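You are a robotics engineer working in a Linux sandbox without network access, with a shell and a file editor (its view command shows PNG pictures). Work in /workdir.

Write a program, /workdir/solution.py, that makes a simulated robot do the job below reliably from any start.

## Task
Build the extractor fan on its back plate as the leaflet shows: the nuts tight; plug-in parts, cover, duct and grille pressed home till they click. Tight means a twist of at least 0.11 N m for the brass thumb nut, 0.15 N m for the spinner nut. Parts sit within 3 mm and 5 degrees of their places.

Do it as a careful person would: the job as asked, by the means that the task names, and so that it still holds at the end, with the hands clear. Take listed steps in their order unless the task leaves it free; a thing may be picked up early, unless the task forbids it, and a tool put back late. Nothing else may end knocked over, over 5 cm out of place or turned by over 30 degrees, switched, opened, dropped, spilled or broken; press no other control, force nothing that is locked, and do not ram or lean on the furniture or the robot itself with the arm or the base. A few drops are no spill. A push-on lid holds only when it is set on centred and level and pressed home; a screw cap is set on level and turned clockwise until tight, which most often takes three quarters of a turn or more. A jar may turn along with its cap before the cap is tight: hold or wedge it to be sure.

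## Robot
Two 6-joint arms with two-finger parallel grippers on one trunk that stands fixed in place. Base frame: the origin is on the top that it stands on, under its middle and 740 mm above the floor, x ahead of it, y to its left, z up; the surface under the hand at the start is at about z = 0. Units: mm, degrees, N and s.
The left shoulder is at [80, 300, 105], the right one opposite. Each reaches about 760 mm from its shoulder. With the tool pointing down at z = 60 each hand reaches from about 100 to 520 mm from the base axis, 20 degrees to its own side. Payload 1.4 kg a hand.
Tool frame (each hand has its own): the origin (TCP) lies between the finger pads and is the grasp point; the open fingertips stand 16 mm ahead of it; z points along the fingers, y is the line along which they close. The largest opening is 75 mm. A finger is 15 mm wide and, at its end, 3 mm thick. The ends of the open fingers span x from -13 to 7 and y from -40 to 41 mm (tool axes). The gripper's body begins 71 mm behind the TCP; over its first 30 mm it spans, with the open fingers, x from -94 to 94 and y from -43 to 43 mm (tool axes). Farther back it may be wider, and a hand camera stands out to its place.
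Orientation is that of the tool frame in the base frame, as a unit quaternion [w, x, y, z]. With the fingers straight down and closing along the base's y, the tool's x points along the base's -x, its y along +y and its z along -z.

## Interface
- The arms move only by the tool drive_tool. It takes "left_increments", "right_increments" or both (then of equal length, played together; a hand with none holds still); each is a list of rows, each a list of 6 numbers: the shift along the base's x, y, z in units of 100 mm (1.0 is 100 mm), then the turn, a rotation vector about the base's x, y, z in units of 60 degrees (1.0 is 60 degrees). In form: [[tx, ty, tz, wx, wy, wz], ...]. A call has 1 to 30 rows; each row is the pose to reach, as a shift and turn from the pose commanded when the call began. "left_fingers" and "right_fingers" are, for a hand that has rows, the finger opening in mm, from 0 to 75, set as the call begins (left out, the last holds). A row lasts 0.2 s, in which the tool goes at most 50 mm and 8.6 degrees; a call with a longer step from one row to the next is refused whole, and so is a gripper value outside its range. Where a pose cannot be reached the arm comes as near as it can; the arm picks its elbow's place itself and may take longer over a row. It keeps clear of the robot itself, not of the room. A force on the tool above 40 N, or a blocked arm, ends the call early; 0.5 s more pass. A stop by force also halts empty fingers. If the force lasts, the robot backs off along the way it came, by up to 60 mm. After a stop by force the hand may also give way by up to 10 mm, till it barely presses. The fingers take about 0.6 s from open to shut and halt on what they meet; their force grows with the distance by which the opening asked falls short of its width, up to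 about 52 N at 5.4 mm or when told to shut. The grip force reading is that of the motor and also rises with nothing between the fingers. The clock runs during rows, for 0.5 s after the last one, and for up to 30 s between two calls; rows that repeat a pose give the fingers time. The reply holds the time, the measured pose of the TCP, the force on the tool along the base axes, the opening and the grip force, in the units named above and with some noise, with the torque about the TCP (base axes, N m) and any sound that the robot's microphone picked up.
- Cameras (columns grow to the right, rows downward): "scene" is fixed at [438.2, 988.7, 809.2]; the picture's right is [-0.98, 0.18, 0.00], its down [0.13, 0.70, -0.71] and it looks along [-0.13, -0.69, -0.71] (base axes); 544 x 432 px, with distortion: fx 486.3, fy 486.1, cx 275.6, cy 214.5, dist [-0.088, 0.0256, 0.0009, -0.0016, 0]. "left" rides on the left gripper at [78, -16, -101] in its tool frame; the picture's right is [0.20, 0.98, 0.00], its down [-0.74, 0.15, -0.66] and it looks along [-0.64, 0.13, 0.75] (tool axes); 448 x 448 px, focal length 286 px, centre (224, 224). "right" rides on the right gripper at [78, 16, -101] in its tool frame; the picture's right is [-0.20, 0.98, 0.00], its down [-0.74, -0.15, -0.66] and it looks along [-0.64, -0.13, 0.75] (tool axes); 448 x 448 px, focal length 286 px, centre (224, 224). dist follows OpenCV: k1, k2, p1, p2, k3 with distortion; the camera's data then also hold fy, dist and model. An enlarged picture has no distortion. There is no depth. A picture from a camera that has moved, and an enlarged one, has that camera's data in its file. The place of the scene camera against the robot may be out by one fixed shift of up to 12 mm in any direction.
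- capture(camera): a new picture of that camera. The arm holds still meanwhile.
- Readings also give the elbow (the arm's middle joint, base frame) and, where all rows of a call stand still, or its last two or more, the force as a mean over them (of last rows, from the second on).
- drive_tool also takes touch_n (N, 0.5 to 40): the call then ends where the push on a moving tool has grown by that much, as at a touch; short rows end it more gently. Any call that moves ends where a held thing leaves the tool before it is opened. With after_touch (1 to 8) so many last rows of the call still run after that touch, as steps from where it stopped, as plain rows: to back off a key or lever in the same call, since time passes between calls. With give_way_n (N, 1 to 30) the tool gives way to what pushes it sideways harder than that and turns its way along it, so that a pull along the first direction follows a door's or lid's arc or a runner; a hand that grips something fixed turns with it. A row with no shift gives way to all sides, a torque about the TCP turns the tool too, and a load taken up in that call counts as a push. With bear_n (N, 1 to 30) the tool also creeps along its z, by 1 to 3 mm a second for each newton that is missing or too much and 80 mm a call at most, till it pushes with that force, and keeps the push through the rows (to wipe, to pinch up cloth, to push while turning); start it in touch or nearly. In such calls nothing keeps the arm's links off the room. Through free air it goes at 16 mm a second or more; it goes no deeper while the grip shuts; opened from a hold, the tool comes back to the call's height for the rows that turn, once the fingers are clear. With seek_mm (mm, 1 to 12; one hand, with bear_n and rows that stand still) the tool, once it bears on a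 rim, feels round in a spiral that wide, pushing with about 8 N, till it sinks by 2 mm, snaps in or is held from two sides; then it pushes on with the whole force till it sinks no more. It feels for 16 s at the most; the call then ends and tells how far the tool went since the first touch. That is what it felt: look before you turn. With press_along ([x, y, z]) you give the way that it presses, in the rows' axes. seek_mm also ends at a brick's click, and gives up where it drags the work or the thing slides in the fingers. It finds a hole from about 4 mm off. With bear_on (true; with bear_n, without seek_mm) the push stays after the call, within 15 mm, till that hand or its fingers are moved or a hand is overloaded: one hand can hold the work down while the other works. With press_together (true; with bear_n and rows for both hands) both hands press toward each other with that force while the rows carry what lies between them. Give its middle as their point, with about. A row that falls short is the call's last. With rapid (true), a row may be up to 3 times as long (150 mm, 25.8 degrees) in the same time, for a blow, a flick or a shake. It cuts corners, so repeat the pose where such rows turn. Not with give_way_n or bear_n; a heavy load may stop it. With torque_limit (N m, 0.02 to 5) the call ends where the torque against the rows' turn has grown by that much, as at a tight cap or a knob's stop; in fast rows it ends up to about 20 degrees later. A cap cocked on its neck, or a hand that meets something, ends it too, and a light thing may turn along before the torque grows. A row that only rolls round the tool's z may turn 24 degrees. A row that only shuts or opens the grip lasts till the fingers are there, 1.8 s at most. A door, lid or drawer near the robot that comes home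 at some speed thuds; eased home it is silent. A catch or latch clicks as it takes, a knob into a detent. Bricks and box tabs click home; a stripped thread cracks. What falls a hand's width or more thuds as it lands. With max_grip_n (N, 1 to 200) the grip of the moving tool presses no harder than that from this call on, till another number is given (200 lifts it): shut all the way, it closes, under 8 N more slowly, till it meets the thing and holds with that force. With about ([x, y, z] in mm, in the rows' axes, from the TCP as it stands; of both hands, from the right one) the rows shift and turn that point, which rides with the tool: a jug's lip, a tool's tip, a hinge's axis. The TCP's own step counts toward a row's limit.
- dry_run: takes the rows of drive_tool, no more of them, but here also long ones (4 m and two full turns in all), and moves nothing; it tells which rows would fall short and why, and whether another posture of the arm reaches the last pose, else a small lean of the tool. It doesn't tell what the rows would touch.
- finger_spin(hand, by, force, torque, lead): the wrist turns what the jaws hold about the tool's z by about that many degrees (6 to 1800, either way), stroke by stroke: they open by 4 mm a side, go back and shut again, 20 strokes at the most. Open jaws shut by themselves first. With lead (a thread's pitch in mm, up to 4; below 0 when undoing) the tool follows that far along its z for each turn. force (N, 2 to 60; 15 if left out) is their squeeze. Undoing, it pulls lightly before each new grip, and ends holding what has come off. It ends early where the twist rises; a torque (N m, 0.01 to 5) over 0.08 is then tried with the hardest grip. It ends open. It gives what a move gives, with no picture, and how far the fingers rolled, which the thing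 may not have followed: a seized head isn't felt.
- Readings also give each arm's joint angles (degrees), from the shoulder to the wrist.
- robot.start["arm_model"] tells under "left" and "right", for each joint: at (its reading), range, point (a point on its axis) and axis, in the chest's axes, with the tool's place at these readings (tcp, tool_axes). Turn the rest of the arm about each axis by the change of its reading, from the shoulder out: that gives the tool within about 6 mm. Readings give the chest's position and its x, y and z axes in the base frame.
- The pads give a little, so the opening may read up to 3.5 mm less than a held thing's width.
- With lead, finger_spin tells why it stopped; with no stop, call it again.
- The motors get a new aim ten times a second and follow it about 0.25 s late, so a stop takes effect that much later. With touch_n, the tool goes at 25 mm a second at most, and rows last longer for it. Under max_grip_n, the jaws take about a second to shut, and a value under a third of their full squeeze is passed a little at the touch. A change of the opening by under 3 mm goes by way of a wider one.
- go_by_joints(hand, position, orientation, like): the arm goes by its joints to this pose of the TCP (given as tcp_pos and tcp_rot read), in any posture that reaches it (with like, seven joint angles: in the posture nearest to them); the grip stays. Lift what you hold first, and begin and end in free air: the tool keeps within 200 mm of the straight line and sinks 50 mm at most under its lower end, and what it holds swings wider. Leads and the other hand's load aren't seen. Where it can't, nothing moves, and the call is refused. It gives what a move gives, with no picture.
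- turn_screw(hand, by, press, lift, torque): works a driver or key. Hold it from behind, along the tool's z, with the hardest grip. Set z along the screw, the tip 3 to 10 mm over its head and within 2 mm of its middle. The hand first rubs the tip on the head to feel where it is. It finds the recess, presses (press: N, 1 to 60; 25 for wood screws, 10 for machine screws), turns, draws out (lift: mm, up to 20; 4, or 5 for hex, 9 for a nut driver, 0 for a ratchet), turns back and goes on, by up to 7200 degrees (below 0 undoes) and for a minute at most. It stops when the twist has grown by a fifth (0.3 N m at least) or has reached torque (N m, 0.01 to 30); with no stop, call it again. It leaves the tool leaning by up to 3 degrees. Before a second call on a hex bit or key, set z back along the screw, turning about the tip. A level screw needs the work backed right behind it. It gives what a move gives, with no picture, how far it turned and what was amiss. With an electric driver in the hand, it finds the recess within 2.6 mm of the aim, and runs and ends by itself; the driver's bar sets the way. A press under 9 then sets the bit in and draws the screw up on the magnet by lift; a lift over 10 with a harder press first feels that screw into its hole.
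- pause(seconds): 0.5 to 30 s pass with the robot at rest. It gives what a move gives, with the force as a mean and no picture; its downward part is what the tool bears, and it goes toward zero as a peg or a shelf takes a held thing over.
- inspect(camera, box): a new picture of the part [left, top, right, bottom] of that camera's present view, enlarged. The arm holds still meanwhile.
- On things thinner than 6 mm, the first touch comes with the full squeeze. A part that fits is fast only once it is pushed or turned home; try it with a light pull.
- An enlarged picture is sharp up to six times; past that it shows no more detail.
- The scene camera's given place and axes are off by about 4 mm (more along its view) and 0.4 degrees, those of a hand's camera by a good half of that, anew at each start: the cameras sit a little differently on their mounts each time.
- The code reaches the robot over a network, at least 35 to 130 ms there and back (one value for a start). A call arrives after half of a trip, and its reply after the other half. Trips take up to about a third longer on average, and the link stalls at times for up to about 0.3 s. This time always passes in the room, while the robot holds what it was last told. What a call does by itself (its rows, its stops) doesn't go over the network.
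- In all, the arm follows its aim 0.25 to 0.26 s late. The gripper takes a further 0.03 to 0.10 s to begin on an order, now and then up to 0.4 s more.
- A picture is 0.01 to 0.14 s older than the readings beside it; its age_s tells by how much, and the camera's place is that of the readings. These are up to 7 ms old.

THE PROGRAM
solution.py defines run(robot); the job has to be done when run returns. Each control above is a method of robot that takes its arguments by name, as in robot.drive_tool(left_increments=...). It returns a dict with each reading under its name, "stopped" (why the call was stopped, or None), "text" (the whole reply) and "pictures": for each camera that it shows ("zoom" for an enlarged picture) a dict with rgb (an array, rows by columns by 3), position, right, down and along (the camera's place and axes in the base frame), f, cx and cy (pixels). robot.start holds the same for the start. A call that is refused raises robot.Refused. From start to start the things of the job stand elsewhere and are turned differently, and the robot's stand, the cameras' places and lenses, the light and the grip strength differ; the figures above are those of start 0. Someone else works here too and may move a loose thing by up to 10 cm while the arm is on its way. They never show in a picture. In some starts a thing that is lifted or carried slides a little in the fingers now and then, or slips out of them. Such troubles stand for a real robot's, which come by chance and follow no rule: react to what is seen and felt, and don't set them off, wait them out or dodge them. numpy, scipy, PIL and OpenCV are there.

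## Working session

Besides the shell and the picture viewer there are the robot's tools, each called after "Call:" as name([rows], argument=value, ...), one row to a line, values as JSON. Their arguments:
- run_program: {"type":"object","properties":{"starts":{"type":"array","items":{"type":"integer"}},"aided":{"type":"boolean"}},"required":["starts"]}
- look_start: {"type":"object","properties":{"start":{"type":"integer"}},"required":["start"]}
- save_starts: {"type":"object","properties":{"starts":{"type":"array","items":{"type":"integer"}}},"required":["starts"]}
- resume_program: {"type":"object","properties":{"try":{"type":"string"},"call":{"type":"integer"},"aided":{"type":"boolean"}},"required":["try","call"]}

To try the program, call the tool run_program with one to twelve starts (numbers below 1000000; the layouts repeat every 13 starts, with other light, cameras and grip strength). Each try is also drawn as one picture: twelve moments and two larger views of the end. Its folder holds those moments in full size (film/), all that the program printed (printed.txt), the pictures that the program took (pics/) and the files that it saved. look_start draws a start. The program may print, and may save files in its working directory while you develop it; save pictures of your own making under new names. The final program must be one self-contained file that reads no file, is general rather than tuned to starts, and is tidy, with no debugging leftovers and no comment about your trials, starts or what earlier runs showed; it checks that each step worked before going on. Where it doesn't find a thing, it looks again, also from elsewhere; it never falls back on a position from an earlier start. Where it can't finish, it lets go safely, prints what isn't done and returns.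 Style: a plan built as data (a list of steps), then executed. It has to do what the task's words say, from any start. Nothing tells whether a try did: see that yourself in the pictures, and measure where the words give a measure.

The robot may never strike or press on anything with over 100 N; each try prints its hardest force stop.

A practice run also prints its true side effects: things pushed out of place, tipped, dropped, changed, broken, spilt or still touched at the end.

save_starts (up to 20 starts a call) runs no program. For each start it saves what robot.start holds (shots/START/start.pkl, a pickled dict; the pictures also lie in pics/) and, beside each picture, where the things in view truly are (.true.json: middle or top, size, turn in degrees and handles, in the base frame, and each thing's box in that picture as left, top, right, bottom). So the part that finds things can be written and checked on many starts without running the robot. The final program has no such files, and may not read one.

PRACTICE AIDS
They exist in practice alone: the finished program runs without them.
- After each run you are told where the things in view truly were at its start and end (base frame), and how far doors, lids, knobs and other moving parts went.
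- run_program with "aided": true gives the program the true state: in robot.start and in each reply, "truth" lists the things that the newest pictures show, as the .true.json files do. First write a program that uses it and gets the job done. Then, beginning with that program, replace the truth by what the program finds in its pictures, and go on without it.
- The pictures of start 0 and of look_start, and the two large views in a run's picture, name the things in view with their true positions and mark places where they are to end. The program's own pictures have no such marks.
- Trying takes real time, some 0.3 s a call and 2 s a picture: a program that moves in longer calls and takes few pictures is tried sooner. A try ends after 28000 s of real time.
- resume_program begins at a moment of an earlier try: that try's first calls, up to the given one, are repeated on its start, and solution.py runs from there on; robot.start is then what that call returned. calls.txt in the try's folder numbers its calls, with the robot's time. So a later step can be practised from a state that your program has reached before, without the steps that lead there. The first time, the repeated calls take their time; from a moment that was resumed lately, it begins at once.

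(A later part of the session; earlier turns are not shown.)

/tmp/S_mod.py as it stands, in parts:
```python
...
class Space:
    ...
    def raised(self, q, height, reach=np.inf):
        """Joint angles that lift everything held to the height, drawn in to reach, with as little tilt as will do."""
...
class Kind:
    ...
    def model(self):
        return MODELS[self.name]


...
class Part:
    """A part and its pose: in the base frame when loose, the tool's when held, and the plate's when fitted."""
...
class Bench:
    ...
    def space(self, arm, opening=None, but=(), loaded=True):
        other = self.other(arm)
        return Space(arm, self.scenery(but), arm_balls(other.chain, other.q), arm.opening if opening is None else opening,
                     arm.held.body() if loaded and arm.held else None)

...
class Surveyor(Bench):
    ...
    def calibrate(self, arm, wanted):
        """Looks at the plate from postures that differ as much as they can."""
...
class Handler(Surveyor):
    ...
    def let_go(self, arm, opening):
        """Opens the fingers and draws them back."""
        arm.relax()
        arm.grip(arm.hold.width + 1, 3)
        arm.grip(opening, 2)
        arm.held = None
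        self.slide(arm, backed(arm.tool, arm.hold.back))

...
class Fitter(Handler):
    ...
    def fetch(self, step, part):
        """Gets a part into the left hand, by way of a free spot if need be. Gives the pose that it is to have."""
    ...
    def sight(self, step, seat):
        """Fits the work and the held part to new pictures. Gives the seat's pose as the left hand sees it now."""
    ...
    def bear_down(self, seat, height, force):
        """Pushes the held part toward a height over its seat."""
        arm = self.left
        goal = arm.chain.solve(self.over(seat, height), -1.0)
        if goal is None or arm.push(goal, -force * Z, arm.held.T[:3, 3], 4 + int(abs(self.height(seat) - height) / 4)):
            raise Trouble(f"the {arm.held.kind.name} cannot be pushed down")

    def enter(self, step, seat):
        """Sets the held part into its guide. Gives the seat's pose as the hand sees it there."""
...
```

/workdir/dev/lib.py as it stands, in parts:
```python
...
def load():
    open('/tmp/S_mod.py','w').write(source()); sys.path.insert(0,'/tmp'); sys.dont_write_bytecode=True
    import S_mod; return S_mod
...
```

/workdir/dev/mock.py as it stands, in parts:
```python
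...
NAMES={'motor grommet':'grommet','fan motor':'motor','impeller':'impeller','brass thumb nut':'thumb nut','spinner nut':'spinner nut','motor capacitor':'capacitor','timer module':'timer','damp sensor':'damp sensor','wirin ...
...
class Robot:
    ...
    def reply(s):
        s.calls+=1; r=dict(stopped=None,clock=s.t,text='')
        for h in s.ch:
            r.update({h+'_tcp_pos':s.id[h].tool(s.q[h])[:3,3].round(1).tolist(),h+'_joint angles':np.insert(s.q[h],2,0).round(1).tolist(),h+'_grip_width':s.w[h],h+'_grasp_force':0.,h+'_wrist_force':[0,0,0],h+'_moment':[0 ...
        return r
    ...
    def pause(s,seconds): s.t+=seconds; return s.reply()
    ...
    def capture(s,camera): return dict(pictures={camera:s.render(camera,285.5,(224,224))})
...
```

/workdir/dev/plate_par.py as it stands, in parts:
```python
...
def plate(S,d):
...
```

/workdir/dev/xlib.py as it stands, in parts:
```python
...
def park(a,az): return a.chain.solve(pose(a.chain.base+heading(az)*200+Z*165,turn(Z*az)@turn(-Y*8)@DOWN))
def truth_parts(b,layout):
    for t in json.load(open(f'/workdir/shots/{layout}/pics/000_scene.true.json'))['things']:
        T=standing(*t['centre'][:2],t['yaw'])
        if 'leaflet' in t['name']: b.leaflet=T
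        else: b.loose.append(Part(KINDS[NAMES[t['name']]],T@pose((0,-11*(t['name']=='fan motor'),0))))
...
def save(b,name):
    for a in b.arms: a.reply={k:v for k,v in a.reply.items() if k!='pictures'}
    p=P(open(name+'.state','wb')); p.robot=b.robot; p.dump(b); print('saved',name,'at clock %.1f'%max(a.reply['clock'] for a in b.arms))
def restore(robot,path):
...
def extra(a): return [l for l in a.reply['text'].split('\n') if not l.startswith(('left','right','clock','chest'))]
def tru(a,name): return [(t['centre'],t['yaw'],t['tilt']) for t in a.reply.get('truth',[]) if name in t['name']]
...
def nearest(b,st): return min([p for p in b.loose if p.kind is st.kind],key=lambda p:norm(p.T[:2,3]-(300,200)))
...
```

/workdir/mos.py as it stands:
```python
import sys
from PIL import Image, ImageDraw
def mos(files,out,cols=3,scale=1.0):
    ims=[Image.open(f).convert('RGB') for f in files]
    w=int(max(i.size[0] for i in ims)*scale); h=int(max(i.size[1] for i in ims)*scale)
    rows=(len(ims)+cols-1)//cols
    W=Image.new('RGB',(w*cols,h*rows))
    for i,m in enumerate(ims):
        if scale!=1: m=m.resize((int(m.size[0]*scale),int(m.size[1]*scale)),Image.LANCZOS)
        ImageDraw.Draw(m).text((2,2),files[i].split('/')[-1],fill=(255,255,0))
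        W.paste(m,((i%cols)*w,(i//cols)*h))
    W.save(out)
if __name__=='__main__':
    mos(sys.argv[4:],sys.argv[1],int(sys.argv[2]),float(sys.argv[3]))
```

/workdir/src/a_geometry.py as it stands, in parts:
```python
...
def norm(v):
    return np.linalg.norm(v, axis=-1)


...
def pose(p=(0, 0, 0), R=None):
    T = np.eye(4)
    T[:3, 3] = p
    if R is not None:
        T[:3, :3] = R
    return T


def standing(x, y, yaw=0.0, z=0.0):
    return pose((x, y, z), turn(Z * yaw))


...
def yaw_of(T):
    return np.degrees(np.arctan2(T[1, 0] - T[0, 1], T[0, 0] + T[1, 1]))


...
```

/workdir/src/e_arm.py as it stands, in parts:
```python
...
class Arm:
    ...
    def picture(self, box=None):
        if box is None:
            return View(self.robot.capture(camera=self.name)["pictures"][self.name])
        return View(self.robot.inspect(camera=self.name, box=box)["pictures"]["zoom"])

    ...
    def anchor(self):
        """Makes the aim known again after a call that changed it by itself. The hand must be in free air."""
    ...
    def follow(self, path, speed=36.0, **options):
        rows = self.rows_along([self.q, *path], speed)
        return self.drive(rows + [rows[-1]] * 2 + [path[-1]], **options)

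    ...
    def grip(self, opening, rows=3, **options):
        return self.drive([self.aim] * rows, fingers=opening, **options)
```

```bash
cd /workdir; tail -14 runs/028_start4/calls.txt; head -22 runs/028_start4/printed.txt; cat > /workdir/solution.py <<'E'
import sys; sys.path.insert(0,'/workdir/dev')
from xlib import *
def run(robot):
    b=restore(robot,'/workdir/runs/028_start4/done6.state'); L,R=b.arms
    nearest(b,PLAN[10]).T=standing(437,-214,-89)
    for n,st in list(enumerate(PLAN))[7:11]:
        seat=b.fetch(st,nearest(b,st)); print(st.name,'clock',L.reply['clock'],'w',L.opening); save(b,f'held{n}')
        S1=b.enter(st,seat)
        for f in (5,8,11,14,18,22,26):
            b.bear_down(S1,0,f); ex=extra(L); S1=b.sight(st,S1); b.debug('f%d'%f,S1)
            if ex: break
        b.let_go(L,L.hold.width+9); b.fitted.append(Part(st.kind,seat)); save(b,f'done{n}'); L.picture()
E
```

```text
468 1095.0 s drive_tool
469 1095.8 s drive_tool
470 1101.2 s drive_tool
471 1107.3 s drive_tool
472 1108.7 s drive_tool
473 1109.5 s go_by_joints
474 1111.0 s drive_tool
475 1112.2 s drive_tool
476 1113.2 s drive_tool
477 1115.4 s drive_tool
478 1115.5 s capture
479 1120.7 s drive_tool
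480 1124.5 s drive_tool
481 1124.5 s inspect
thumb nut clock 614.5 w 15.9
saved held5 at clock 614.5
 1   619s start    m 0.92 0.73 hand [ 4.65 -0.08 30.26] rel [ 0.8   2.69 22.36] lean [-0.3 -0.6] yaw 0.2 F [0.3, -0.5, 0.1]
 2   635s lowered  m 0.91 0.61 hand [ 4.54  0.02 30.06] rel [1.2  1.41 7.4 ] lean [0.2 0.1] yaw 0.1 F [-2.0, -0.8, 0.0]
 3   638s pushed   m 0.91 0.64 hand [ 4.5  -0.   30.01] rel [1.19 1.4  7.44] lean [0.1 0.2] yaw 0.0 F [-2.0, 1.9, 7.5]
range 16 -96
  stroke 643s -40 [ 0.6  0.9 38.1] (48.0, 94.0) tw 0.00 Mz -0.28 22.2
  stroke 653s 72 [ 1.9  4.9 34.4] (48.0, -19.0) tw 0.00 Mz 0.1 21.1
  stroke 663s 183 [ 1.8  4.9 34. ] (47.0, -128.0) tw 0.00 Mz 0.1 20.7
  stroke 672s 294 [ 1.9  4.8 33.4] (47.0, 120.0) tw 0.00 Mz 0.1 21.6
  stroke 682s 405 [ 2.   5.2 33.4] (47.0, 14.0) tw 0.00 Mz 0.09 22.8
  stroke 692s 516 [ 2.3  5.4 33. ] (46.0, -97.0) tw 0.00 Mz 0.07 21.9
  stroke 701s 627 [ 1.9  4.6 32.7] (46.0, 151.0) tw 0.00 Mz 0.09 22.0
  stroke 711s 739 [ 1.9  4.9 32.4] (46.0, 40.0) tw 0.00 Mz 0.11 21.6
  stroke 721s 850 [ 1.8  5.2 32.4] (45.0, -72.0) tw 0.00 Mz 0.09 22.3
  stroke 730s 961 [ 2.   4.7 31.4] (45.0, 177.0) tw 0.00 Mz 0.1 20.7
  stroke 740s 1073 [ 2.1  5.1 31.7] (45.0, 64.0) tw 0.00 Mz 0.1 20.9
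  stroke 750s 1184 [ 2.2  5.5 31.1] (45.0, -47.0) tw 0.00 Mz 0.06 20.9
  stroke 759s 1295 [ 1.9  4.9 31.3] (44.0, -161.0) tw 0.00 Mz 0.07 21.2
  stroke 769s 1406 [ 1.7  5.  30.6] (44.0, 89.0) tw 0.00 Mz 0.08 20.8
  stroke 779s 1517 [ 2.   4.9 30. ] (44.0, -25.0) tw 0.00 Mz 0.04 21.8
  stroke 788s 1628 [ 2.   5.  29.9] (43.0, -135.0) tw 0.00 Mz 0.1 20.9
```

Call:
resume_program(try="028_start4", call=477, aided=true)

```text
start 4: the program crashed; ended at 1128 s after 4 calls; force stops 0; side effects: none; picture: runs/029_start4/film.png
truly, at the start (base frame, mm): motor grommet middle [271.0, 340.0, 5.0], turned 106.0 degrees; motor grommet middle [439.0, 341.0, 5.0], turned 10.0 degrees; motor grommet middle [379.0, 416.0, 5.0], turned 18.0 degrees; fan motor middle [120.0, -8.0, 39.0], turned 154.0 degrees; impeller middle [459.0, -1.0, 15.0], turned 180.0 degrees; brass thumb nut middle [278.0, -38.0, 11.0], turned 77.0 degrees; brass thumb nut middle [280.0, -176.0, 11.0], turned 101.0 degrees; brass thumb nut middle [101.0, 134.0, 11.0], turned -10.0 degrees; spinner nut middle [345.0, -160.0, 10.0], turned 105.0 degrees; motor capacitor middle [280.0, 68.0, 16.0], turned 81.0 degrees; timer module middle [517.0, 86.0, 15.0], turned -21.0 degrees; damp sensor middle [633.0, -142.0, 13.0], turned -95.0 degrees; wiring cover middle [452.0, -134.0, 21.0], turned -93.0 degrees; fan duct middle [488.0, 490.0, 46.0], turned -9.0 degrees; fan grille middle [219.0, 571.0, 12.0], turned 62.0 degrees; fan leaflet middle [711.0, 186.0, 133.0], turned -89.0 degrees
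truly, at the end (base frame, mm): motor grommet middle [423.0, 220.0, 23.0], turned 90.0 degrees; motor grommet middle [358.0, 258.0, 23.0], turned -50.0 degrees; motor grommet middle [358.0, 182.0, 23.0], turned 126.0 degrees; fan motor middle [391.0, 220.0, 59.0], turned -90.0 degrees; impeller middle [459.0, -1.0, 15.0], turned 180.0 degrees; brass thumb nut middle [358.0, 258.0, 42.0], turned 66.0 degrees; brass thumb nut middle [276.0, 123.0, 8.0], turned -140.0 degrees; brass thumb nut middle [424.0, 220.0, 42.0], turned 15.0 degrees; motor capacitor middle [280.0, 68.0, 16.0], turned 81.0 degrees; timer module middle [517.0, 86.0, 15.0], turned -21.0 degrees; damp sensor middle [649.0, -63.0, 13.0], turned -100.0 degrees; wiring cover middle [452.0, -134.0, 21.0], turned -93.0 degrees; fan duct middle [488.0, 490.0, 46.0], turned -9.0 degrees; fan grille middle [219.0, 571.0, 12.0], turned 62.0 degrees; fan leaflet middle [711.0, 186.0, 133.0], turned -89.0 degrees
restore: q differs left [-0.03  0.1  -0.03  0.07 -0.29  0.21]
restore: q differs right [-0.14  0.16  0.01  0.65 -0.15 -0.39]
Traceback (most recent call last):
  File "solution.py", line 7, in run
    seat=b.fetch(st,nearest(b,st)); print(st.name,'clock',L.reply['clock'],'w',L.opening); save(b,f'held{n}')
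  File "/tmp/S_mod.py", line 1490, in fetch
    part = self.bring_near(part, direct)
  File "/tmp/S_mod.py", line 1400, in bring_near
    self.pick(arm, part, grip)
    ~~~~~~~~~^^^^^^^^^^^^^^^^^
  File "/tmp/S_mod.py", line 1336, in pick
    raise Trouble(f"the {part.kind.name} is not where it was")
S_mod.Trouble: the damp sensor is not where it was
```

```bash
cd /workdir; cat >> dev/xlib.py <<'E'
def layout_of(robot):
    mine={(t['name'],tuple(t['centre'])) for t in robot.start['truth']}
    return max(range(13),key=lambda l:len(mine&{(t['name'],tuple(t['centre'])) for t in json.load(open(f'/workdir/shots/{l}/pics/000_scene.true.json'))['things']}))
def sync_truth(b):
    tr=b.robot.capture(camera='scene').get('truth') or b.robot.pause(seconds=.5)['truth']
    for t in tr:
        if t['name'] in NAMES:
            T=standing(*t['centre'][:2],t['yaw'])@pose((0,-11*(t['name']=='fan motor'),0)); k=KINDS[NAMES[t['name']]]
            if t['centre'][2]>k.model.high[2]/2+3: continue
            c=[p for p in b.loose if p.kind is k and norm(p.T[:2,3]-T[:2,3])<110]
            if c: min(c,key=lambda p:norm(p.T[:2,3]-T[:2,3])).T=T
            else: b.loose.append(Part(k,T))
def begin(robot,cls=None):
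    b=(cls or Fitter)(robot); l=layout_of(robot); truth_parts(b,l); b.plate=b.gauge.plate=standing(*json.load(open('/workdir/dev/plates.json'))[str(l)])
    for a in b.arms:
        a.anchor(); a.grip(30); a.follow([b.space(a).raised(a.q,140,330),PARKED])
    sync_truth(b); b.calibrate(b.left,5); b.park(b.left); b.calibrate(b.right,4); b.park(b.right)
    print('layout',l,'plate',b.plate[:2,3],yaw_of(b.plate),len(b.gauge.sightings)); return b,l
def tfetch(b,st):
    for k in range(3):
        try: return b.fetch(st,nearest(b,st))
        except Trouble as e: print('  trouble',e); [b.park(a) for a in b.arms]; sync_truth(b)
E
cat > /workdir/solution.py <<'E'
import sys; sys.path.insert(0,'/workdir/dev')
from xlib import *
def run(robot):
    b,l=begin(robot); L,R=b.arms
    for n in ((7,8,9,10,13,14) if l in (6,9) else (0,1,2,3,11,12)):
        st=PLAN[n]; seat=tfetch(b,st); print(st.name,'clock',L.reply['clock'],'w',L.opening,'tilt',L.hold.tilt); save(b,f'held{n}')
        S1=b.enter(st,seat)
        if n==12: save(b,'in12'); return
        if n<4: b.lay(st,S1)
        else:
          for f in (3,6,9,12,15,19,24):
            b.bear_down(S1,0,f); ex=extra(L); S1=b.sight(st,S1); b.debug('f%d'%f,S1)
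            if ex or n==11 and f>8: break
        b.let_go(L,min(75,L.hold.width+9)); b.fitted.append(Part(st.kind,seat)); save(b,f'done{n}'); L.picture(); print(tru(L,st.name))
E
```

```text
(no output)
```

Call:
run_program(starts=[6,9,4,0], aided=true)

```text
start 6: the program crashed; ended at 567 s after 445 calls; force stops 0; side effects: xf cover is still touched; picture: runs/030_start6/film.png
truly, at the start (base frame, mm): motor grommet middle [278.0, 73.0, 5.0], turned -43.0 degrees; motor grommet middle [458.0, 551.0, 5.0], turned 62.0 degrees; motor grommet middle [321.0, 37.0, 5.0], turned -57.0 degrees; fan motor middle [374.0, -87.0, 39.0], turned 68.0 degrees; impeller middle [510.0, 14.0, 15.0], turned 166.0 degrees; brass thumb nut middle [244.0, 250.0, 11.0], turned 15.0 degrees; brass thumb nut middle [222.0, 107.0, 11.0], turned -133.0 degrees; brass thumb nut middle [540.0, 296.0, 11.0], turned 124.0 degrees; spinner nut middle [229.0, 188.0, 10.0], turned 5.0 degrees; motor capacitor middle [267.0, -203.0, 16.0], turned 115.0 degrees; timer module middle [504.0, 171.0, 15.0], turned -81.0 degrees; damp sensor middle [233.0, -16.0, 13.0], turned 116.0 degrees; wiring cover middle [534.0, -175.0, 21.0], turned 17.0 degrees; fan duct middle [501.0, 422.0, 46.0], turned -130.0 degrees; fan grille middle [303.0, 425.0, 12.0], turned 76.0 degrees
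truly, at the end (base frame, mm): motor grommet middle [278.0, 73.0, 5.0], turned -43.0 degrees; motor grommet middle [458.0, 551.0, 5.0], turned 62.0 degrees; motor grommet middle [321.0, 37.0, 5.0], turned -57.0 degrees; fan motor middle [374.0, -87.0, 39.0], turned 68.0 degrees; impeller middle [510.0, 14.0, 15.0], turned 166.0 degrees; brass thumb nut middle [222.0, 107.0, 11.0], turned -133.0 degrees; brass thumb nut middle [540.0, 296.0, 11.0], turned 124.0 degrees; spinner nut middle [229.0, 188.0, 10.0], turned 5.0 degrees; wiring cover middle [387.0, 124.0, 44.0], turned 91.0 degrees; fan duct middle [501.0, 422.0, 46.0], turned -130.0 degrees; fan grille middle [303.0, 425.0, 12.0], turned 76.0 degrees; fan leaflet middle [707.0, 185.0, 133.0], turned -91.0 degrees
38  0.34 -0.1 ] lean [ 0.3 -0.5] yaw -0.1 F [-1.9, 2.1, 10.7]
23   300s f12      m 0.83 0.33 hand [ 9.95 -0.12 32.16] rel [-0.48  0.4  -0.1 ] lean [ 0.3 -0.6] yaw 0.1 F [-2.7, 2.4, 14.5]
24   302s f15      m 0.83 0.31 hand [ 9.99 -0.21 32.16] rel [-0.45  0.46 -0.1 ] lean [ 0.4 -0.6] yaw 0.2 F [-0.2, 2.5, 17.0]
25   305s f19      m 0.83 0.32 hand [ 9.98 -0.17 32.14] rel [-0.45  0.34 -0.12] lean [ 0.4 -0.4] yaw 0.2 F [-0.5, 2.7, 21.0]
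26   308s f24      m 0.18 0.31 hand [ 9.98 -0.16 32.14] rel [ 1.33 -0.12 -7.5 ] lean [-1.8 -0.7] yaw 0.3 F [-0.2, 2.5, 22.6]
saved done9 at clock 315.1
[([420.0, 124.0, 34.0], 165.0, 0)]
cover clock 373.1 w 43.2 tilt 0
saved held10 at clock 373.1
27   379s start    m 0.88 0.96 hand [ 0.35  0.18 37.09] rel [ 1.12  1.01 42.37] lean [0.1 0.6] yaw -0.3 F [-1.0, 1.0, -1.2]
28   413s lowered  m 0.89 0.90 hand [ 3.86 -0.49 32.76] rel [ 0.7   2.36 11.22] lean [-0.  -0.7] yaw 0.1 F [-3.7, 1.0, 3.6]
29   416s pushed   m 0.89 0.89 hand [ 5.6  -0.5  32.17] rel [0.73 3.27 9.23] lean [-0.1 -2.3] yaw -0.1 F [3.9, -2.5, 12.4]
30   451s lowered  m 0.90 0.91 hand [ 4.72 -0.32 32.99] rel [ 0.35  1.41 10.26] lean [-0.1 -0.2] yaw -0.1 F [-1.7, 1.2, 3.3]
31   454s pushed   m 0.88 0.86 hand [ 6.58 -0.41 32.29] rel [0.37 2.37 8.46] lean [-0.  -1.6] yaw -0.2 F [3.5, -0.9, 12.3]
32   489s lowered  m 0.89 0.88 hand [ 7.3  -0.41 32.25] rel [-0.13  1.25  9.21] lean [ 0.4 -0.3] yaw -0.2 F [-2.6, 2.2, 3.4]
33   492s pushed   m 0.88 0.89 hand [ 8.27 -0.5  31.81] rel [-0.16  2.11  8.56] lean [ 0.4 -0.8] yaw -0.3 F [1.4, -0.8, 11.8]
34   527s lowered  m 0.88 0.90 hand [ 8.38 -0.63 32.02] rel [-0.21  0.94  9.06] lean [0.  0.4] yaw -0.0 F [-2.7, 1.2, 3.5]
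35   530s pushed   m 0.88 0.91 hand [ 8.96 -0.62 31.7 ] rel [-0.25  1.56  8.56] lean [ 0.2 -0.1] yaw -0.1 F [2.2, -0.5, 11.2]
36   562s lowered  m 0.89 0.88 hand [ 9.71 -0.63 31.26] rel [-0.51 -0.57  8.5 ] lean [0.2 0.1] yaw -0.2 F [-6.6, 2.7, 2.3]
37   565s pushed   m 0.87 0.91 hand [ 9.64 -0.61 31.24] rel [-0.59 -0.77  8.37] lean [0.3 0.1] yaw -0.2 F [1.0, -0.9, 12.4]
Traceback (most recent call last):
  File "solution.py", line 7, in run
    S1=b.enter(st,seat)
  File "/tmp/S_mod.py", line 1554, in enter
    raise Trouble(f"the {step.name} does not go in")
S_mod.Trouble: the cover does not go in

start 9: the program crashed; ended at 546 s after 438 calls; force stops 0; side effects: xf cover is still touched; picture: runs/030_start9/film.png
truly, at the start (base frame, mm): motor grommet middle [422.0, 301.0, 5.0], turned 180.0 degrees; motor grommet middle [533.0, 183.0, 5.0], turned 163.0 degrees; motor grommet middle [173.0, -4.0, 5.0], turned -51.0 degrees; fan motor middle [347.0, 349.0, 39.0], turned 109.0 degrees; impeller middle [363.0, -139.0, 15.0], turned 71.0 degrees; brass thumb nut middle [307.0, 178.0, 11.0], turned -27.0 degrees; brass thumb nut middle [397.0, 250.0, 11.0], turned 116.0 degrees; brass thumb nut middle [217.0, -10.0, 11.0], turned -74.0 degrees; spinner nut middle [292.0, 231.0, 10.0], turned 161.0 degrees; motor capacitor middle [110.0, 120.0, 16.0], turned 104.0 degrees; timer module middle [290.0, -18.0, 15.0], turned -90.0 degrees; damp sensor middle [220.0, 163.0, 13.0], turned 15.0 degrees; wiring cover middle [140.0, -120.0, 21.0], turned -67.0 degrees; fan duct middle [712.0, 193.0, 46.0], turned -47.0 degrees; fan grille middle [492.0, 429.0, 12.0], turned -28.0 degrees; fan leaflet middle [620.0, -186.0, 133.0], turned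 -137.0 degrees
truly, at the end (base frame, mm): motor grommet middle [422.0, 301.0, 5.0], turned 180.0 degrees; motor grommet middle [533.0, 183.0, 5.0], turned 163.0 degrees; motor grommet middle [173.0, -4.0, 5.0], turned -51.0 degrees; fan motor middle [323.0, 439.0, 39.0], turned 119.0 degrees; impeller middle [363.0, -139.0, 15.0], turned 71.0 degrees; brass thumb nut middle [307.0, 178.0, 11.0], turned -27.0 degrees; brass thumb nut middle [397.0, 250.0, 11.0], turned 116.0 degrees; brass thumb nut middle [217.0, -10.0, 11.0], turned -74.0 degrees; spinner nut middle [292.0, 231.0, 10.0], turned 161.0 degrees; wiring cover middle [359.0, 29.0, 43.0], turned 45.0 degrees; fan duct middle [712.0, 193.0, 46.0], turned -47.0 degrees; fan leaflet middle [620.0, -186.0, 133.0], turned -137.0 degrees
0.03 30.42] rel [1.08 0.06 0.22] lean [-0.6 -0.3] yaw -0.2 F [1.1, -2.9, 13.9]
27   368s f12      m 0.83 0.93 hand [ 0.75  0.03 30.47] rel [1.   0.06 0.17] lean [-0.5 -0.3] yaw -0.2 F [-1.9, -1.7, 15.8]
28   371s f15      m 0.83 0.93 hand [ 0.71  0.02 30.5 ] rel [0.91 0.05 0.14] lean [-0.4 -0.4] yaw -0.2 F [-0.7, -1.2, 18.4]
29   374s f19      m 0.82 0.93 hand [ 0.69  0.02 30.55] rel [0.83 0.05 0.05] lean [-0.3 -0.4] yaw -0.2 F [-1.4, -0.6, 22.4]
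30   376s f24      m 0.82 0.93 hand [ 0.67  0.02 30.61] rel [0.79 0.04 0.01] lean [-0.3 -0.4] yaw -0.3 F [0.8, -2.4, 26.6]
saved done9 at clock 383.4
[([385.0, 3.0, 34.0], 18.0, 0)]
cover clock 405.4 w 43.2 tilt -8
saved held10 at clock 405.4
31   413s start    m 0.91 0.84 hand [ 2.17  0.42 37.83] rel [-1.83 -1.04 39.87] lean [-0.3 -0. ] yaw -0.3 F [-0.5, 0.5, -2.2]
32   447s lowered  m 0.91 0.90 hand [ 4.14 -0.1  36.24] rel [-0.32 -0.27  5.41] lean [ 0.3 -0.4] yaw -0.1 F [-1.4, 1.9, 2.0]
33   450s pushed   m 0.90 0.77 hand [ 5.45 -0.21 35.8 ] rel [0.07 0.58 4.1 ] lean [ 0.1 -1.3] yaw 0.1 F [3.6, -4.0, 9.9]
34   472s lowered  m 0.91 0.80 hand [ 7.37 -0.67 34.18] rel [0.03 0.5  7.09] lean [ 0.1 -0.4] yaw 0.1 F [-4.6, 3.4, 0.2]
35   474s pushed   m 0.90 0.81 hand [ 7.68 -0.59 33.5 ] rel [0.07 0.73 7.32] lean [ 0.1 -0.7] yaw 0.0 F [4.1, -3.7, 11.5]
36   495s lowered  m 0.90 0.80 hand [ 6.64 -0.38 34.22] rel [-0.26  0.69  6.97] lean [-0.2 -0.6] yaw 0.0 F [-3.0, 2.0, 2.3]
37   498s pushed   m 0.90 0.69 hand [ 7.35 -0.27 35.12] rel [-0.04 -0.38  2.94] lean [-0.2 -2. ] yaw 0.2 F [3.4, -3.0, 10.4]
38   523s lowered  m 0.91 0.70 hand [ 8.49 -0.45 34.53] rel [0.08 0.61 6.01] lean [0.  0.2] yaw 0.2 F [-4.7, 3.3, 2.0]
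39   526s pushed   m 0.91 0.72 hand [ 9.35 -0.54 34.19] rel [-0.04  1.16  5.98] lean [0.  0.7] yaw -0.0 F [0.8, -1.0, 9.9]
40   540s lowered  m 0.91 0.74 hand [10.25 -0.73 33.64] rel [-0.47  1.22  5.61] lean [-0.3  0.7] yaw -0.3 F [-4.3, 2.3, 1.3]
41   543s pushed   m 0.91 0.70 hand [10.26 -0.72 33.5 ] rel [-0.49  1.48  5.21] lean [-0.1  0.1] yaw -0.3 F [-3.6, 2.8, 4.8]
Traceback (most recent call last):
  File "solution.py", line 7, in run
    S1=b.enter(st,seat)
  File "/tmp/S_mod.py", line 1554, in enter
    raise Trouble(f"the {step.name} does not go in")
S_mod.Trouble: the cover does not go in

start 4: the program ran to its end; ended at 462 s after 288 calls; force stops 0; side effects: xf spinner is still touched; picture: runs/030_start4/film.png
truly, at the start (base frame, mm): motor grommet middle [271.0, 340.0, 5.0], turned 106.0 degrees; motor grommet middle [439.0, 341.0, 5.0], turned 10.0 degrees; motor grommet middle [379.0, 416.0, 5.0], turned 18.0 degrees; fan motor middle [120.0, -8.0, 39.0], turned 154.0 degrees; impeller middle [459.0, -1.0, 15.0], turned 180.0 degrees; brass thumb nut middle [278.0, -38.0, 11.0], turned 77.0 degrees; brass thumb nut middle [280.0, -176.0, 11.0], turned 101.0 degrees; brass thumb nut middle [101.0, 134.0, 11.0], turned -10.0 degrees; spinner nut middle [345.0, -160.0, 10.0], turned 105.0 degrees; motor capacitor middle [280.0, 68.0, 16.0], turned 81.0 degrees; timer module middle [517.0, 86.0, 15.0], turned -21.0 degrees; damp sensor middle [633.0, -142.0, 13.0], turned -95.0 degrees; wiring cover middle [452.0, -134.0, 21.0], turned -93.0 degrees; fan duct middle [488.0, 490.0, 46.0], turned -9.0 degrees; fan grille middle [219.0, 571.0, 12.0], turned 62.0 degrees; fan leaflet middle [711.0, 186.0, 133.0], turned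 -89.0 degrees
truly, at the end (base frame, mm): motor grommet middle [358.0, 258.0, 23.0], turned -51.0 degrees; motor grommet middle [358.0, 182.0, 23.0], turned 127.0 degrees; fan motor middle [392.0, 220.0, 59.0], turned -90.0 degrees; impeller middle [380.0, 220.0, 71.0], turned -150.0 degrees; brass thumb nut middle [278.0, -38.0, 11.0], turned 77.0 degrees; brass thumb nut middle [280.0, -176.0, 11.0], turned 101.0 degrees; brass thumb nut middle [101.0, 134.0, 11.0], turned -10.0 degrees; spinner nut middle [380.0, 220.0, 103.0], turned -162.0 degrees; motor capacitor middle [280.0, 68.0, 16.0], turned 81.0 degrees; timer module middle [517.0, 86.0, 15.0], turned -21.0 degrees; damp sensor middle [633.0, -142.0, 13.0], turned -95.0 degrees; wiring cover middle [452.0, -134.0, 21.0], turned -93.0 degrees; fan duct middle [488.0, 490.0, 46.0], turned -9.0 degrees; fan grille middle [219.0, 571.0, 12.0], turned 62.0 degrees; fan leaflet middle [711.0, 186.0, 133.0], turned -89.0 degrees
.  -0.6] yaw 0.3 F [-2.6, 0.8, 0.2]
11   256s pushed   m 0.93 0.95 hand [-0.03  0.24 17.69] rel [ 0.67  0.15 13.9 ] lean [-1.2  0.9] yaw 0.2 F [0.1, 1.0, 2.8]
12   260s laid     m 0.91 0.87 hand [ 0.    0.31 17.71] rel [0.48 0.39 0.27] lean [-0.3 -0.5] yaw 0.1 F [1.9, -0.5, 8.0]
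saved done2 at clock 266.6
[([424.0, 220.0, 23.0], 91.0, 0), ([357.0, 258.0, 23.0], -51.0, 0), ([358.0, 182.0, 23.0], 127.0, 0)]
motor clock 287.1 w 41.0 tilt 0
saved held3 at clock 287.1
13   295s start    m 0.95 0.73 hand [ 0.04  0.39 32.75] rel [-0.07 -0.97 29.93] lean [ 0.7 -0.2] yaw -0.6 F [2.8, -1.1, -1.0]
14   308s lowered  m 0.96 0.70 hand [ 0.12  0.31 32.76] rel [-0.4  -0.45  9.06] lean [0.1 1.2] yaw 0.1 F [2.1, -0.2, 0.3]
15   310s pushed   m 0.93 0.74 hand [-0.15  0.32 33.03] rel [-1.05  0.26  0.06] lean [0.4 0.5] yaw -0.0 F [5.9, -1.3, 0.2]
16   314s laid     m 0.92 0.77 hand [-0.1   0.32 32.95] rel [-0.94  0.46 -0.42] lean [0.3 0. ] yaw -0.0 F [4.0, -1.3, 5.8]
saved done3 at clock 321.1
[([424.0, 220.0, 23.0], 91.0, 0), ([357.0, 258.0, 23.0], -51.0, 0), ([358.0, 182.0, 23.0], 127.0, 0), ([392.0, 221.0, 59.0], -90.0, 0), ([280.0, 68.0, 16.0], 81.0, 0)]
impeller clock 340.8 w 38.8 tilt -15
saved held11 at clock 340.8
17   345s start    m 0.94 0.83 hand [ 6.99 -0.19 38.85] rel [ 2.71 -0.11 49.99] lean [-0.6  0.6] yaw -0.9 F [-0.3, -0.4, -1.1]
18   364s lowered  m 0.94 0.80 hand [ 7.03 -0.19 38.81] rel [ 0.21 -0.18 37.34] lean [-1.   0.8] yaw 0.1 F [-0.3, 1.4, 0.3]
19   367s pushed   m 0.94 0.89 hand [ 6.96 -0.2  38.86] rel [ 0.61 -0.46 30.14] lean [-1.   0.7] yaw 0.1 F [5.3, -0.8, 1.3]
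20   372s f3       m 0.94 0.75 hand [ 7.07 -0.14 38.72] rel [ 0.66 -0.87  1.31] lean [-0.5  0.4] yaw 0.3 F [4.6, -0.9, 7.7]
21   375s f6       m 0.94 0.78 hand [ 7.15 -0.16 38.7 ] rel [ 0.61 -0.73  1.27] lean [-0.4  0.4] yaw 0.2 F [2.3, -0.2, 12.7]
22   378s f9       m 0.94 0.80 hand [ 7.29 -0.12 38.6 ] rel [ 0.71 -0.59  1.3 ] lean [-0.4  0.4] yaw 0.3 F [2.4, -0.7, 15.4]
saved done11 at clock 386.1
[([380.0, 220.0, 71.0], -150.0, 0)]
spinner nut clock 440.1 w 24.5 tilt -15
saved held12 at clock 440.1
23   445s start    m 0.94 0.90 hand [ 1.94  0.36 20.06] rel [ 1.15 -0.88 22.81] lean [0.3 0.4] yaw -0.2 F [2.1, -1.4, 1.8]
24   459s lowered  m 0.95 0.91 hand [ 1.94  0.37 20.04] rel [-0.4  -0.09 10.58] lean [0.2 0.7] yaw -0.6 F [-3.6, 0.7, -0.3]
25   462s pushed   m 0.94 0.92 hand [ 1.92  0.38 20.03] rel [-1.63 -0.09  7.11] lean [0.2 0.4] yaw -0.3 F [2.4, -1.9, 10.2]
saved in12 at clock 461.8

start 0: the program ran to its end; ended at 410 s after 275 calls; force stops 0; side effects: xf spinner is still touched; picture: runs/030_start0/film.png
truly, at the start (base frame, mm): motor grommet middle [252.0, 352.0, 5.0], turned 73.0 degrees; motor grommet middle [400.0, 339.0, 5.0], turned 39.0 degrees; motor grommet middle [610.0, 436.0, 5.0], turned 153.0 degrees; fan motor middle [245.0, 52.0, 39.0], turned 40.0 degrees; impeller middle [316.0, -96.0, 15.0], turned -38.0 degrees; brass thumb nut middle [526.0, 67.0, 11.0], turned 112.0 degrees; brass thumb nut middle [150.0, 112.0, 11.0], turned 102.0 degrees; brass thumb nut middle [346.0, 296.0, 11.0], turned 115.0 degrees; spinner nut middle [192.0, -131.0, 10.0], turned 129.0 degrees; motor capacitor middle [82.0, 89.0, 16.0], turned 66.0 degrees; timer module middle [209.0, 194.0, 15.0], turned -62.0 degrees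; damp sensor middle [187.0, -57.0, 13.0], turned 21.0 degrees; wiring cover middle [306.0, -297.0, 21.0], turned -86.0 degrees; fan duct middle [641.0, 231.0, 46.0], turned -76.0 degrees; fan grille middle [456.0, 463.0, 12.0], turned -57.0 degrees; fan leaflet middle [657.0, -66.0, 133.0], turned -135.0 degrees
truly, at the end (base frame, mm): motor grommet middle [435.0, 212.0, 23.0], turned -78.0 degrees; motor grommet middle [382.0, 158.0, 23.0], turned 154.0 degrees; fan motor middle [414.0, 167.0, 59.0], turned 105.0 degrees; impeller middle [424.0, 169.0, 71.0], turned -15.0 degrees; brass thumb nut middle [526.0, 67.0, 11.0], turned 112.0 degrees; brass thumb nut middle [150.0, 112.0, 11.0], turned 102.0 degrees; brass thumb nut middle [346.0, 296.0, 11.0], turned 115.0 degrees; spinner nut middle [424.0, 169.0, 104.0], turned 176.0 degrees; motor capacitor middle [82.0, 89.0, 16.0], turned 66.0 degrees; timer module middle [209.0, 194.0, 15.0], turned -62.0 degrees; damp sensor middle [187.0, -57.0, 13.0], turned 21.0 degrees; wiring cover middle [306.0, -297.0, 21.0], turned -86.0 degrees; fan duct middle [641.0, 231.0, 46.0], turned -76.0 degrees; fan grille middle [456.0, 463.0, 12.0], turned -57.0 degrees; fan leaflet middle [657.0, -66.0, 133.0], turned -135.0 degrees
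-0.4  0.9] yaw -0.3 F [-1.2, 1.3, 0.6]
11   251s pushed   m 0.86 0.88 hand [ 3.87  0.35 22.61] rel [-0.05 -0.94 14.03] lean [-0.2  0.4] yaw -0.2 F [2.0, -1.4, 3.6]
12   255s laid     m 0.89 0.74 hand [ 3.85  0.37 22.62] rel [-0.51 -0.73 -0.82] lean [-0.   0.7] yaw -0.3 F [2.3, -1.4, 8.7]
saved done2 at clock 261.9
[([455.0, 139.0, 23.0], -4.0, 0), ([435.0, 212.0, 23.0], -78.0, 0), ([382.0, 158.0, 23.0], 154.0, 0)]
motor clock 276.9 w 40.9 tilt 0
saved held3 at clock 276.9
13   282s start    m 0.89 0.66 hand [-0.56  0.21 34.72] rel [ 1.52  0.1  26.82] lean [-1. -0.] yaw -0.3 F [-3.6, 0.6, -3.7]
14   304s lowered  m 0.89 0.64 hand [-0.47  0.11 34.79] rel [0.92 0.78 5.39] lean [-0.8 -1.5] yaw -0.1 F [0.8, -0.3, -0.3]
15   307s pushed   m 0.87 0.63 hand [-0.37  0.2  34.64] rel [ 0.91 -0.04  0.1 ] lean [-0.7 -0.8] yaw 0.0 F [6.9, -2.0, 0.6]
16   310s laid     m 0.88 0.64 hand [-0.36  0.17 34.62] rel [ 0.71 -0.28 -0.47] lean [-0.3 -0.1] yaw 0.0 F [6.3, -0.3, 4.6]
saved done3 at clock 317.9
[([455.0, 139.0, 23.0], -4.0, 0), ([436.0, 212.0, 23.0], -78.0, 0), ([382.0, 158.0, 23.0], 154.0, 0), ([414.0, 167.0, 59.0], 105.0, 0), ([82.0, 89.0, 16.0], 66.0, 0)]
impeller clock 337.4 w 36.6 tilt -15
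saved held11 at clock 337.4
17   342s start    m 0.95 0.94 hand [ 6.64  0.06 38.62] rel [-0.62  1.55 45.21] lean [ 1.1 -0.5] yaw 1.9 F [2.5, -0.5, 0.5]
18   351s lowered  m 0.96 0.92 hand [ 6.56  0.01 38.61] rel [-0.16  0.15 37.65] lean [ 1.3 -0.2] yaw 0.1 F [-1.7, 0.2, 0.7]
19   354s pushed   m 0.95 0.93 hand [ 6.55  0.03 38.57] rel [-0.56  0.21 27.87] lean [ 1.7 -0.2] yaw 0.2 F [7.7, -1.8, 2.5]
20   358s f3       m 0.95 0.86 hand [ 6.58  0.01 38.57] rel [-0.72  0.08  1.34] lean [ 0.5 -0.2] yaw 0.3 F [5.1, -2.8, 6.5]
21   362s f6       m 0.94 0.85 hand [ 6.7  -0.03 38.52] rel [-0.64  0.09  1.31] lean [ 0.5 -0.2] yaw 0.4 F [0.6, 0.0, 11.6]
22   365s f9       m 0.94 0.85 hand [ 6.85 -0.11 38.5 ] rel [-0.61  0.04  1.29] lean [ 0.7 -0.1] yaw 0.1 F [0.0, 0.0, 13.2]
saved done11 at clock 372.6
[([424.0, 170.0, 71.0], -15.0, 0)]
spinner nut clock 391.1 w 24.5 tilt -15
saved held12 at clock 391.1
23   396s start    m 0.91 0.47 hand [ 3.01  0.32 21.52] rel [-0.16  0.13 19.88] lean [-0.1  0.2] yaw 0.6 F [3.8, -2.0, 2.1]
24   407s lowered  m 0.94 0.57 hand [ 2.89  0.35 21.55] rel [-0.52  0.14 10.85] lean [0.5 0.2] yaw 0.5 F [-2.3, 1.5, -0.2]
25   410s pushed   m 0.94 0.63 hand [ 2.72  0.33 21.57] rel [-1.19 -0.29  7.43] lean [0.7 0.2] yaw 0.6 F [0.2, 0.2, 5.1]
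saved in12 at clock 409.9
```

```bash
cd /workdir/runs; grep -v saved 030_start6/printed.txt | head -27 | cut -c1-260; grep -v saved 030_start9/printed.txt | head -30| cut -c1-260; cd ..; python mos.py /tmp/a.png 2 0.5 runs/030_start6/d27.png runs/030_start6/d29.png runs/030_start9/d31.png runs/030_start9/d33.png runs/030_start6/d26.png runs/030_start6/d25.png
```

```text
layout 6 plate [377.95 222.72] -89.83588612974819 9
damp sensor clock 133.2 w 16.9 tilt 0
 1   138s start    m 0.92 0.98 hand [ 0.55  0.11 28.1 ] rel [-0.28  1.47 18.05] lean [-0.3 -0.7] yaw 0.5 F [0.3, -0.8, 0.4]
 2   149s lowered  m 0.95 0.97 hand [ 0.37  0.16 28.3 ] rel [-0.23  0.42  2.62] lean [-0.4 -0.4] yaw -0.1 F [-2.3, 1.4, 0.0]
 3   152s pushed   m 0.95 0.96 hand [ 0.39  0.17 28.28] rel [-0.6   0.07 -0.96] lean [-0.3 -0.3] yaw 0.0 F [1.1, -3.0, 7.6] heard: snap
 4   155s f3       m 0.94 0.97 hand [ 0.41  0.18 28.23] rel [-0.6   0.07 -0.93] lean [-0.2 -0.2] yaw 0.1 F [3.6, -3.4, 7.2]
 5   157s f6       m 0.94 0.96 hand [ 0.41  0.19 28.24] rel [-0.62  0.06 -0.95] lean [-0.2 -0.2] yaw 0.1 F [-0.3, -1.8, 9.6]
 6   160s f9       m 0.94 0.97 hand [ 0.4   0.19 28.19] rel [-0.64  0.05 -0.95] lean [-0.2 -0.2] yaw 0.1 F [2.1, -3.5, 14.5]
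 7   163s f12      m 0.95 0.97 hand [ 0.39  0.2  28.13] rel [-0.64  0.04 -0.94] lean [-0.1 -0.2] yaw 0.2 F [1.2, -1.6, 16.3]
 8   166s f15      m 0.94 0.97 hand [ 0.39  0.21 28.1 ] rel [-0.64  0.04 -0.93] lean [-0.1 -0.2] yaw 0.2 F [1.2, -0.7, 18.1]
 9   168s f19      m 0.95 0.97 hand [ 0.39  0.22 28.1 ] rel [-0.65  0.03 -0.96] lean [-0.1 -0.2] yaw 0.2 F [1.0, -2.6, 23.0]
10   171s f24      m 0.94 0.97 hand [ 0.36  0.22 28.12] rel [-0.71  0.01 -1.  ] lean [-0.2 -0.1] yaw 0.2 F [1.4, -1.5, 27.2]
[([340.0, 124.0, 31.0], 90.0, 0)]
timer clock 193.9 w 15.4 tilt 0
11   198s start    m 0.91 0.95 hand [-0.62  0.09 30.54] rel [ 0.02 -1.63 15.58] lean [-0.1  0.8] yaw -0.4 F [1.4, -2.3, 0.5]
12   209s lowered  m 0.90 0.90 hand [-0.49  0.08 30.46] rel [ 0.6  -0.13  5.13] lean [-0.2 -0.2] yaw 0.4 F [-2.6, 2.3, 0.3]
13   212s pushed   m 0.90 0.89 hand [-0.62  0.14 30.59] rel [ 0.75 -0.03  3.73] lean [-0.2 -0.1] yaw 0.4 F [0.0, -0.9, 7.8]
14   215s f3       m 0.91 0.86 hand [-0.49  0.16 30.48] rel [ 0.64 -0.05  3.31] lean [ 0.  -0.2] yaw 0.0 F [0.9, -0.4, 8.6]
15   218s f6       m 0.89 0.85 hand [-0.48  0.17 30.46] rel [ 0.63 -0.04  2.54] lean [-0.  -0.2] yaw -0.1 F [0.0, -0.6, 9.9]
16   221s f9       m 0.90 0.82 hand [-0.43  0.19 30.44] rel [ 0.59 -0.02 -1.22] lean [ 0.1 -0.2] yaw -0.1 F [-0.7, -0.6, 11.9] heard: snap
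[([380.0, 124.0, 33.0], -90.0, 0)]
capacitor clock 256.5 w 16.7 tilt -24
17   262s start    m 0.89 0.38 hand [ 9.32  0.46 33.1 ] rel [ 0.44  1.62 17.03] lean [-0.7  0.2] yaw -0.5 F [0.8, -0.6, -0.6]
18   286s lowered  m 0.87 0.37 hand [10.17  0.39 32.28] rel [1.71 0.14 5.59] lean [-0.6 -0.1] yaw -0.6 F [-3.9, 2.9, 0.6]
19   288s pushed   m 0.83 0.33 hand [10.18  0.24 32.07] rel [-0.21  0.11 -0.14] lean [-0.1 -0.2] yaw -0.5 F [1.4, -0.3, 7.3] heard: snap
20   291s f3       m 0.84 0.32 hand [10.22  0.12 32.03] rel [-0.21  0.2  -0.09] lean [ 0.1 -0.4] yaw -0.4 F [0.5, 0.0, 7.3]
21   294s f6       m 0.83 0.32 hand [10.18  0.02 32.01] rel [-0.23  0.28 -0.06] lean [ 0.2 -0.5] yaw -0.2 F [0.5, 0.7, 8.2]
layout 9 plate [425.06 100.25] -135.1424833181428 9
damp sensor clock 145.3 w 19.0 tilt 0
 1   149s start    m 0.90 0.93 hand [ 0.19 -0.07 27.91] rel [-1.09 -0.37 16.74] lean [ 0.2 -0.1] yaw -0.1 F [-0.8, 1.4, 0.6]
 2   156s lowered  m 0.92 0.94 hand [ 0.26 -0.17 27.78] rel [-0.23  0.17  2.69] lean [ 0.1 -0.8] yaw -0.2 F [-0.8, 0.5, 0.8]
 3   159s pushed   m 0.93 0.95 hand [ 0.19 -0.43 27.84] rel [-0.45 -0.32 -0.65] lean [-0.1 -0.7] yaw -0.8 F [4.9, -3.5, 6.2] heard: snap
 4   162s f3       m 0.92 1.00 hand [ 0.25 -0.44 27.88] rel [-0.43 -0.21 -0.64] lean [ 0.1 -0.2] yaw 0.3 F [4.4, -4.5, 5.3]
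 5   165s f6       m 0.91 0.92 hand [ 0.27 -0.2  27.77] rel [-0.19 -0.19 -0.55] lean [ 0.1 -0.1] yaw 0.5 F [1.6, -1.5, 10.4]
 6   168s f9       m 0.91 0.94 hand [ 0.18 -0.29 27.55] rel [-0.29 -0.27 -0.32] lean [0.  0.1] yaw 0.0 F [-0.4, -0.7, 13.0]
 7   171s f12      m 0.91 0.95 hand [ 0.29 -0.44 27.8 ] rel [-0.44 -0.17 -0.6 ] lean [ 0.  -0.1] yaw 0.4 F [-1.1, 1.4, 14.8]
 8   173s f15      m 0.91 1.00 hand [ 0.23 -0.32 27.64] rel [-0.32 -0.26 -0.46] lean [-0.  0.] yaw -0.1 F [1.1, -1.5, 19.4]
 9   176s f19      m 0.91 0.99 hand [ 0.33 -0.33 27.8 ] rel [-0.34 -0.16 -0.62] lean [-0.1 -0.2] yaw 0.0 F [0.1, -0.4, 22.5]
10   179s f24      m 0.91 1.00 hand [ 0.29 -0.35 27.71] rel [-0.37 -0.18 -0.53] lean [-0.1 -0.2] yaw 0.4 F [-0.7, 0.1, 27.1]
[([328.0, 59.0, 31.0], 45.0, 0)]
timer clock 202.6 w 14.9 tilt 0
11   212s start    m 0.87 0.95 hand [-0.51 -0.31 28.73] rel [-0.9  -0.15 19.17] lean [-1.4  1. ] yaw 0.3 F [-0.9, 0.7, -0.4]
12   225s lowered  m 0.88 0.88 hand [-0.29 -0.45 28.44] rel [ 0.47 -0.32  5.83] lean [-0.2 -0.3] yaw 0.1 F [-3.8, 2.7, 1.0]
13   228s pushed   m 0.88 0.72 hand [ 0.43 -0.48 27.86] rel [-0.17 -0.37  4.  ] lean [ 0.4 -0.3] yaw 0.2 F [1.8, -1.4, 9.2]
14   257s lowered  m 0.89 0.84 hand [-0.29 -0.39 28.46] rel [ 0.5  -0.33  5.68] lean [-0.6 -0.1] yaw -0.0 F [-2.6, 1.9, 1.5]
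15   260s pushed   m 0.88 0.74 hand [ 0.93 -0.72 27.37] rel [-0.64 -0.69  4.96] lean [ 0.8 -0. ] yaw 0.1 F [-0.9, -0.1, 7.1]
16   281s lowered  m 0.88 0.83 hand [-0.3  -0.35 28.48] rel [ 0.51 -0.33  5.71] lean [-0.5 -0.1] yaw 0.1 F [-4.6, 3.4, 1.3]
17   284s pushed   m 0.88 0.78 hand [-0.44 -0.29 28.62] rel [ 0.71 -0.26  3.64] lean [-0.1  0.1] yaw -0.1 F [-0.1, -1.2, 7.8]
18   286s f3       m 0.88 0.73 hand [ 0.15 -0.3  28.16] rel [ 0.1 -0.3  3.4] lean [0.6 0. ] yaw 0.0 F [-1.7, 1.3, 8.5]
19   289s f6       m 0.88 0.73 hand [ 0.13 -0.36 28.14] rel [ 0.13 -0.35  2.76] lean [0.4 0. ] yaw -0.1 F [2.9, -0.8, 10.1]
20   292s f9       m 0.88 0.75 hand [ 0.16 -0.4  28.09] rel [ 0.04 -0.39 -0.13] lean [0.3 0.1] yaw 0.0 F [0.3, 0.3, 13.0] heard: snap
[([357.0, 31.0, 33.0], 45.0, 1)]
capacitor clock 329.0 w 16.0 tilt 0
21   335s start    m 0.83 0.87 hand [-0.82  0.07 30.89] rel [-1.84  0.24 21.31] lean [-0.4 -0.2] yaw -0.1 F [-1.9, 1.5, -0.9]
22   354s lowered  m 0.83 0.76 hand [ 1.61 -0.08 29.57] rel [1.1  0.39 5.7 ] lean [-1.4 -0.5] yaw 0.0 F [-1.0, 1.3, 0.7]
23   357s pushed   m 0.83 0.93 hand [ 1.25 -0.02 29.94] rel [1.72 0.19 0.65] lean [-1.2 -0.4] yaw 0.1 F [-0.3, -0.8, 7.4] heard: snap
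24   360s f3       m 0.83 0.93 hand [ 1.02  0.03 30.18] rel [1.46 0.08 0.45] lean [-1.  -0.4] yaw -0.1 F [-1.0, -1.5, 6.4]
```

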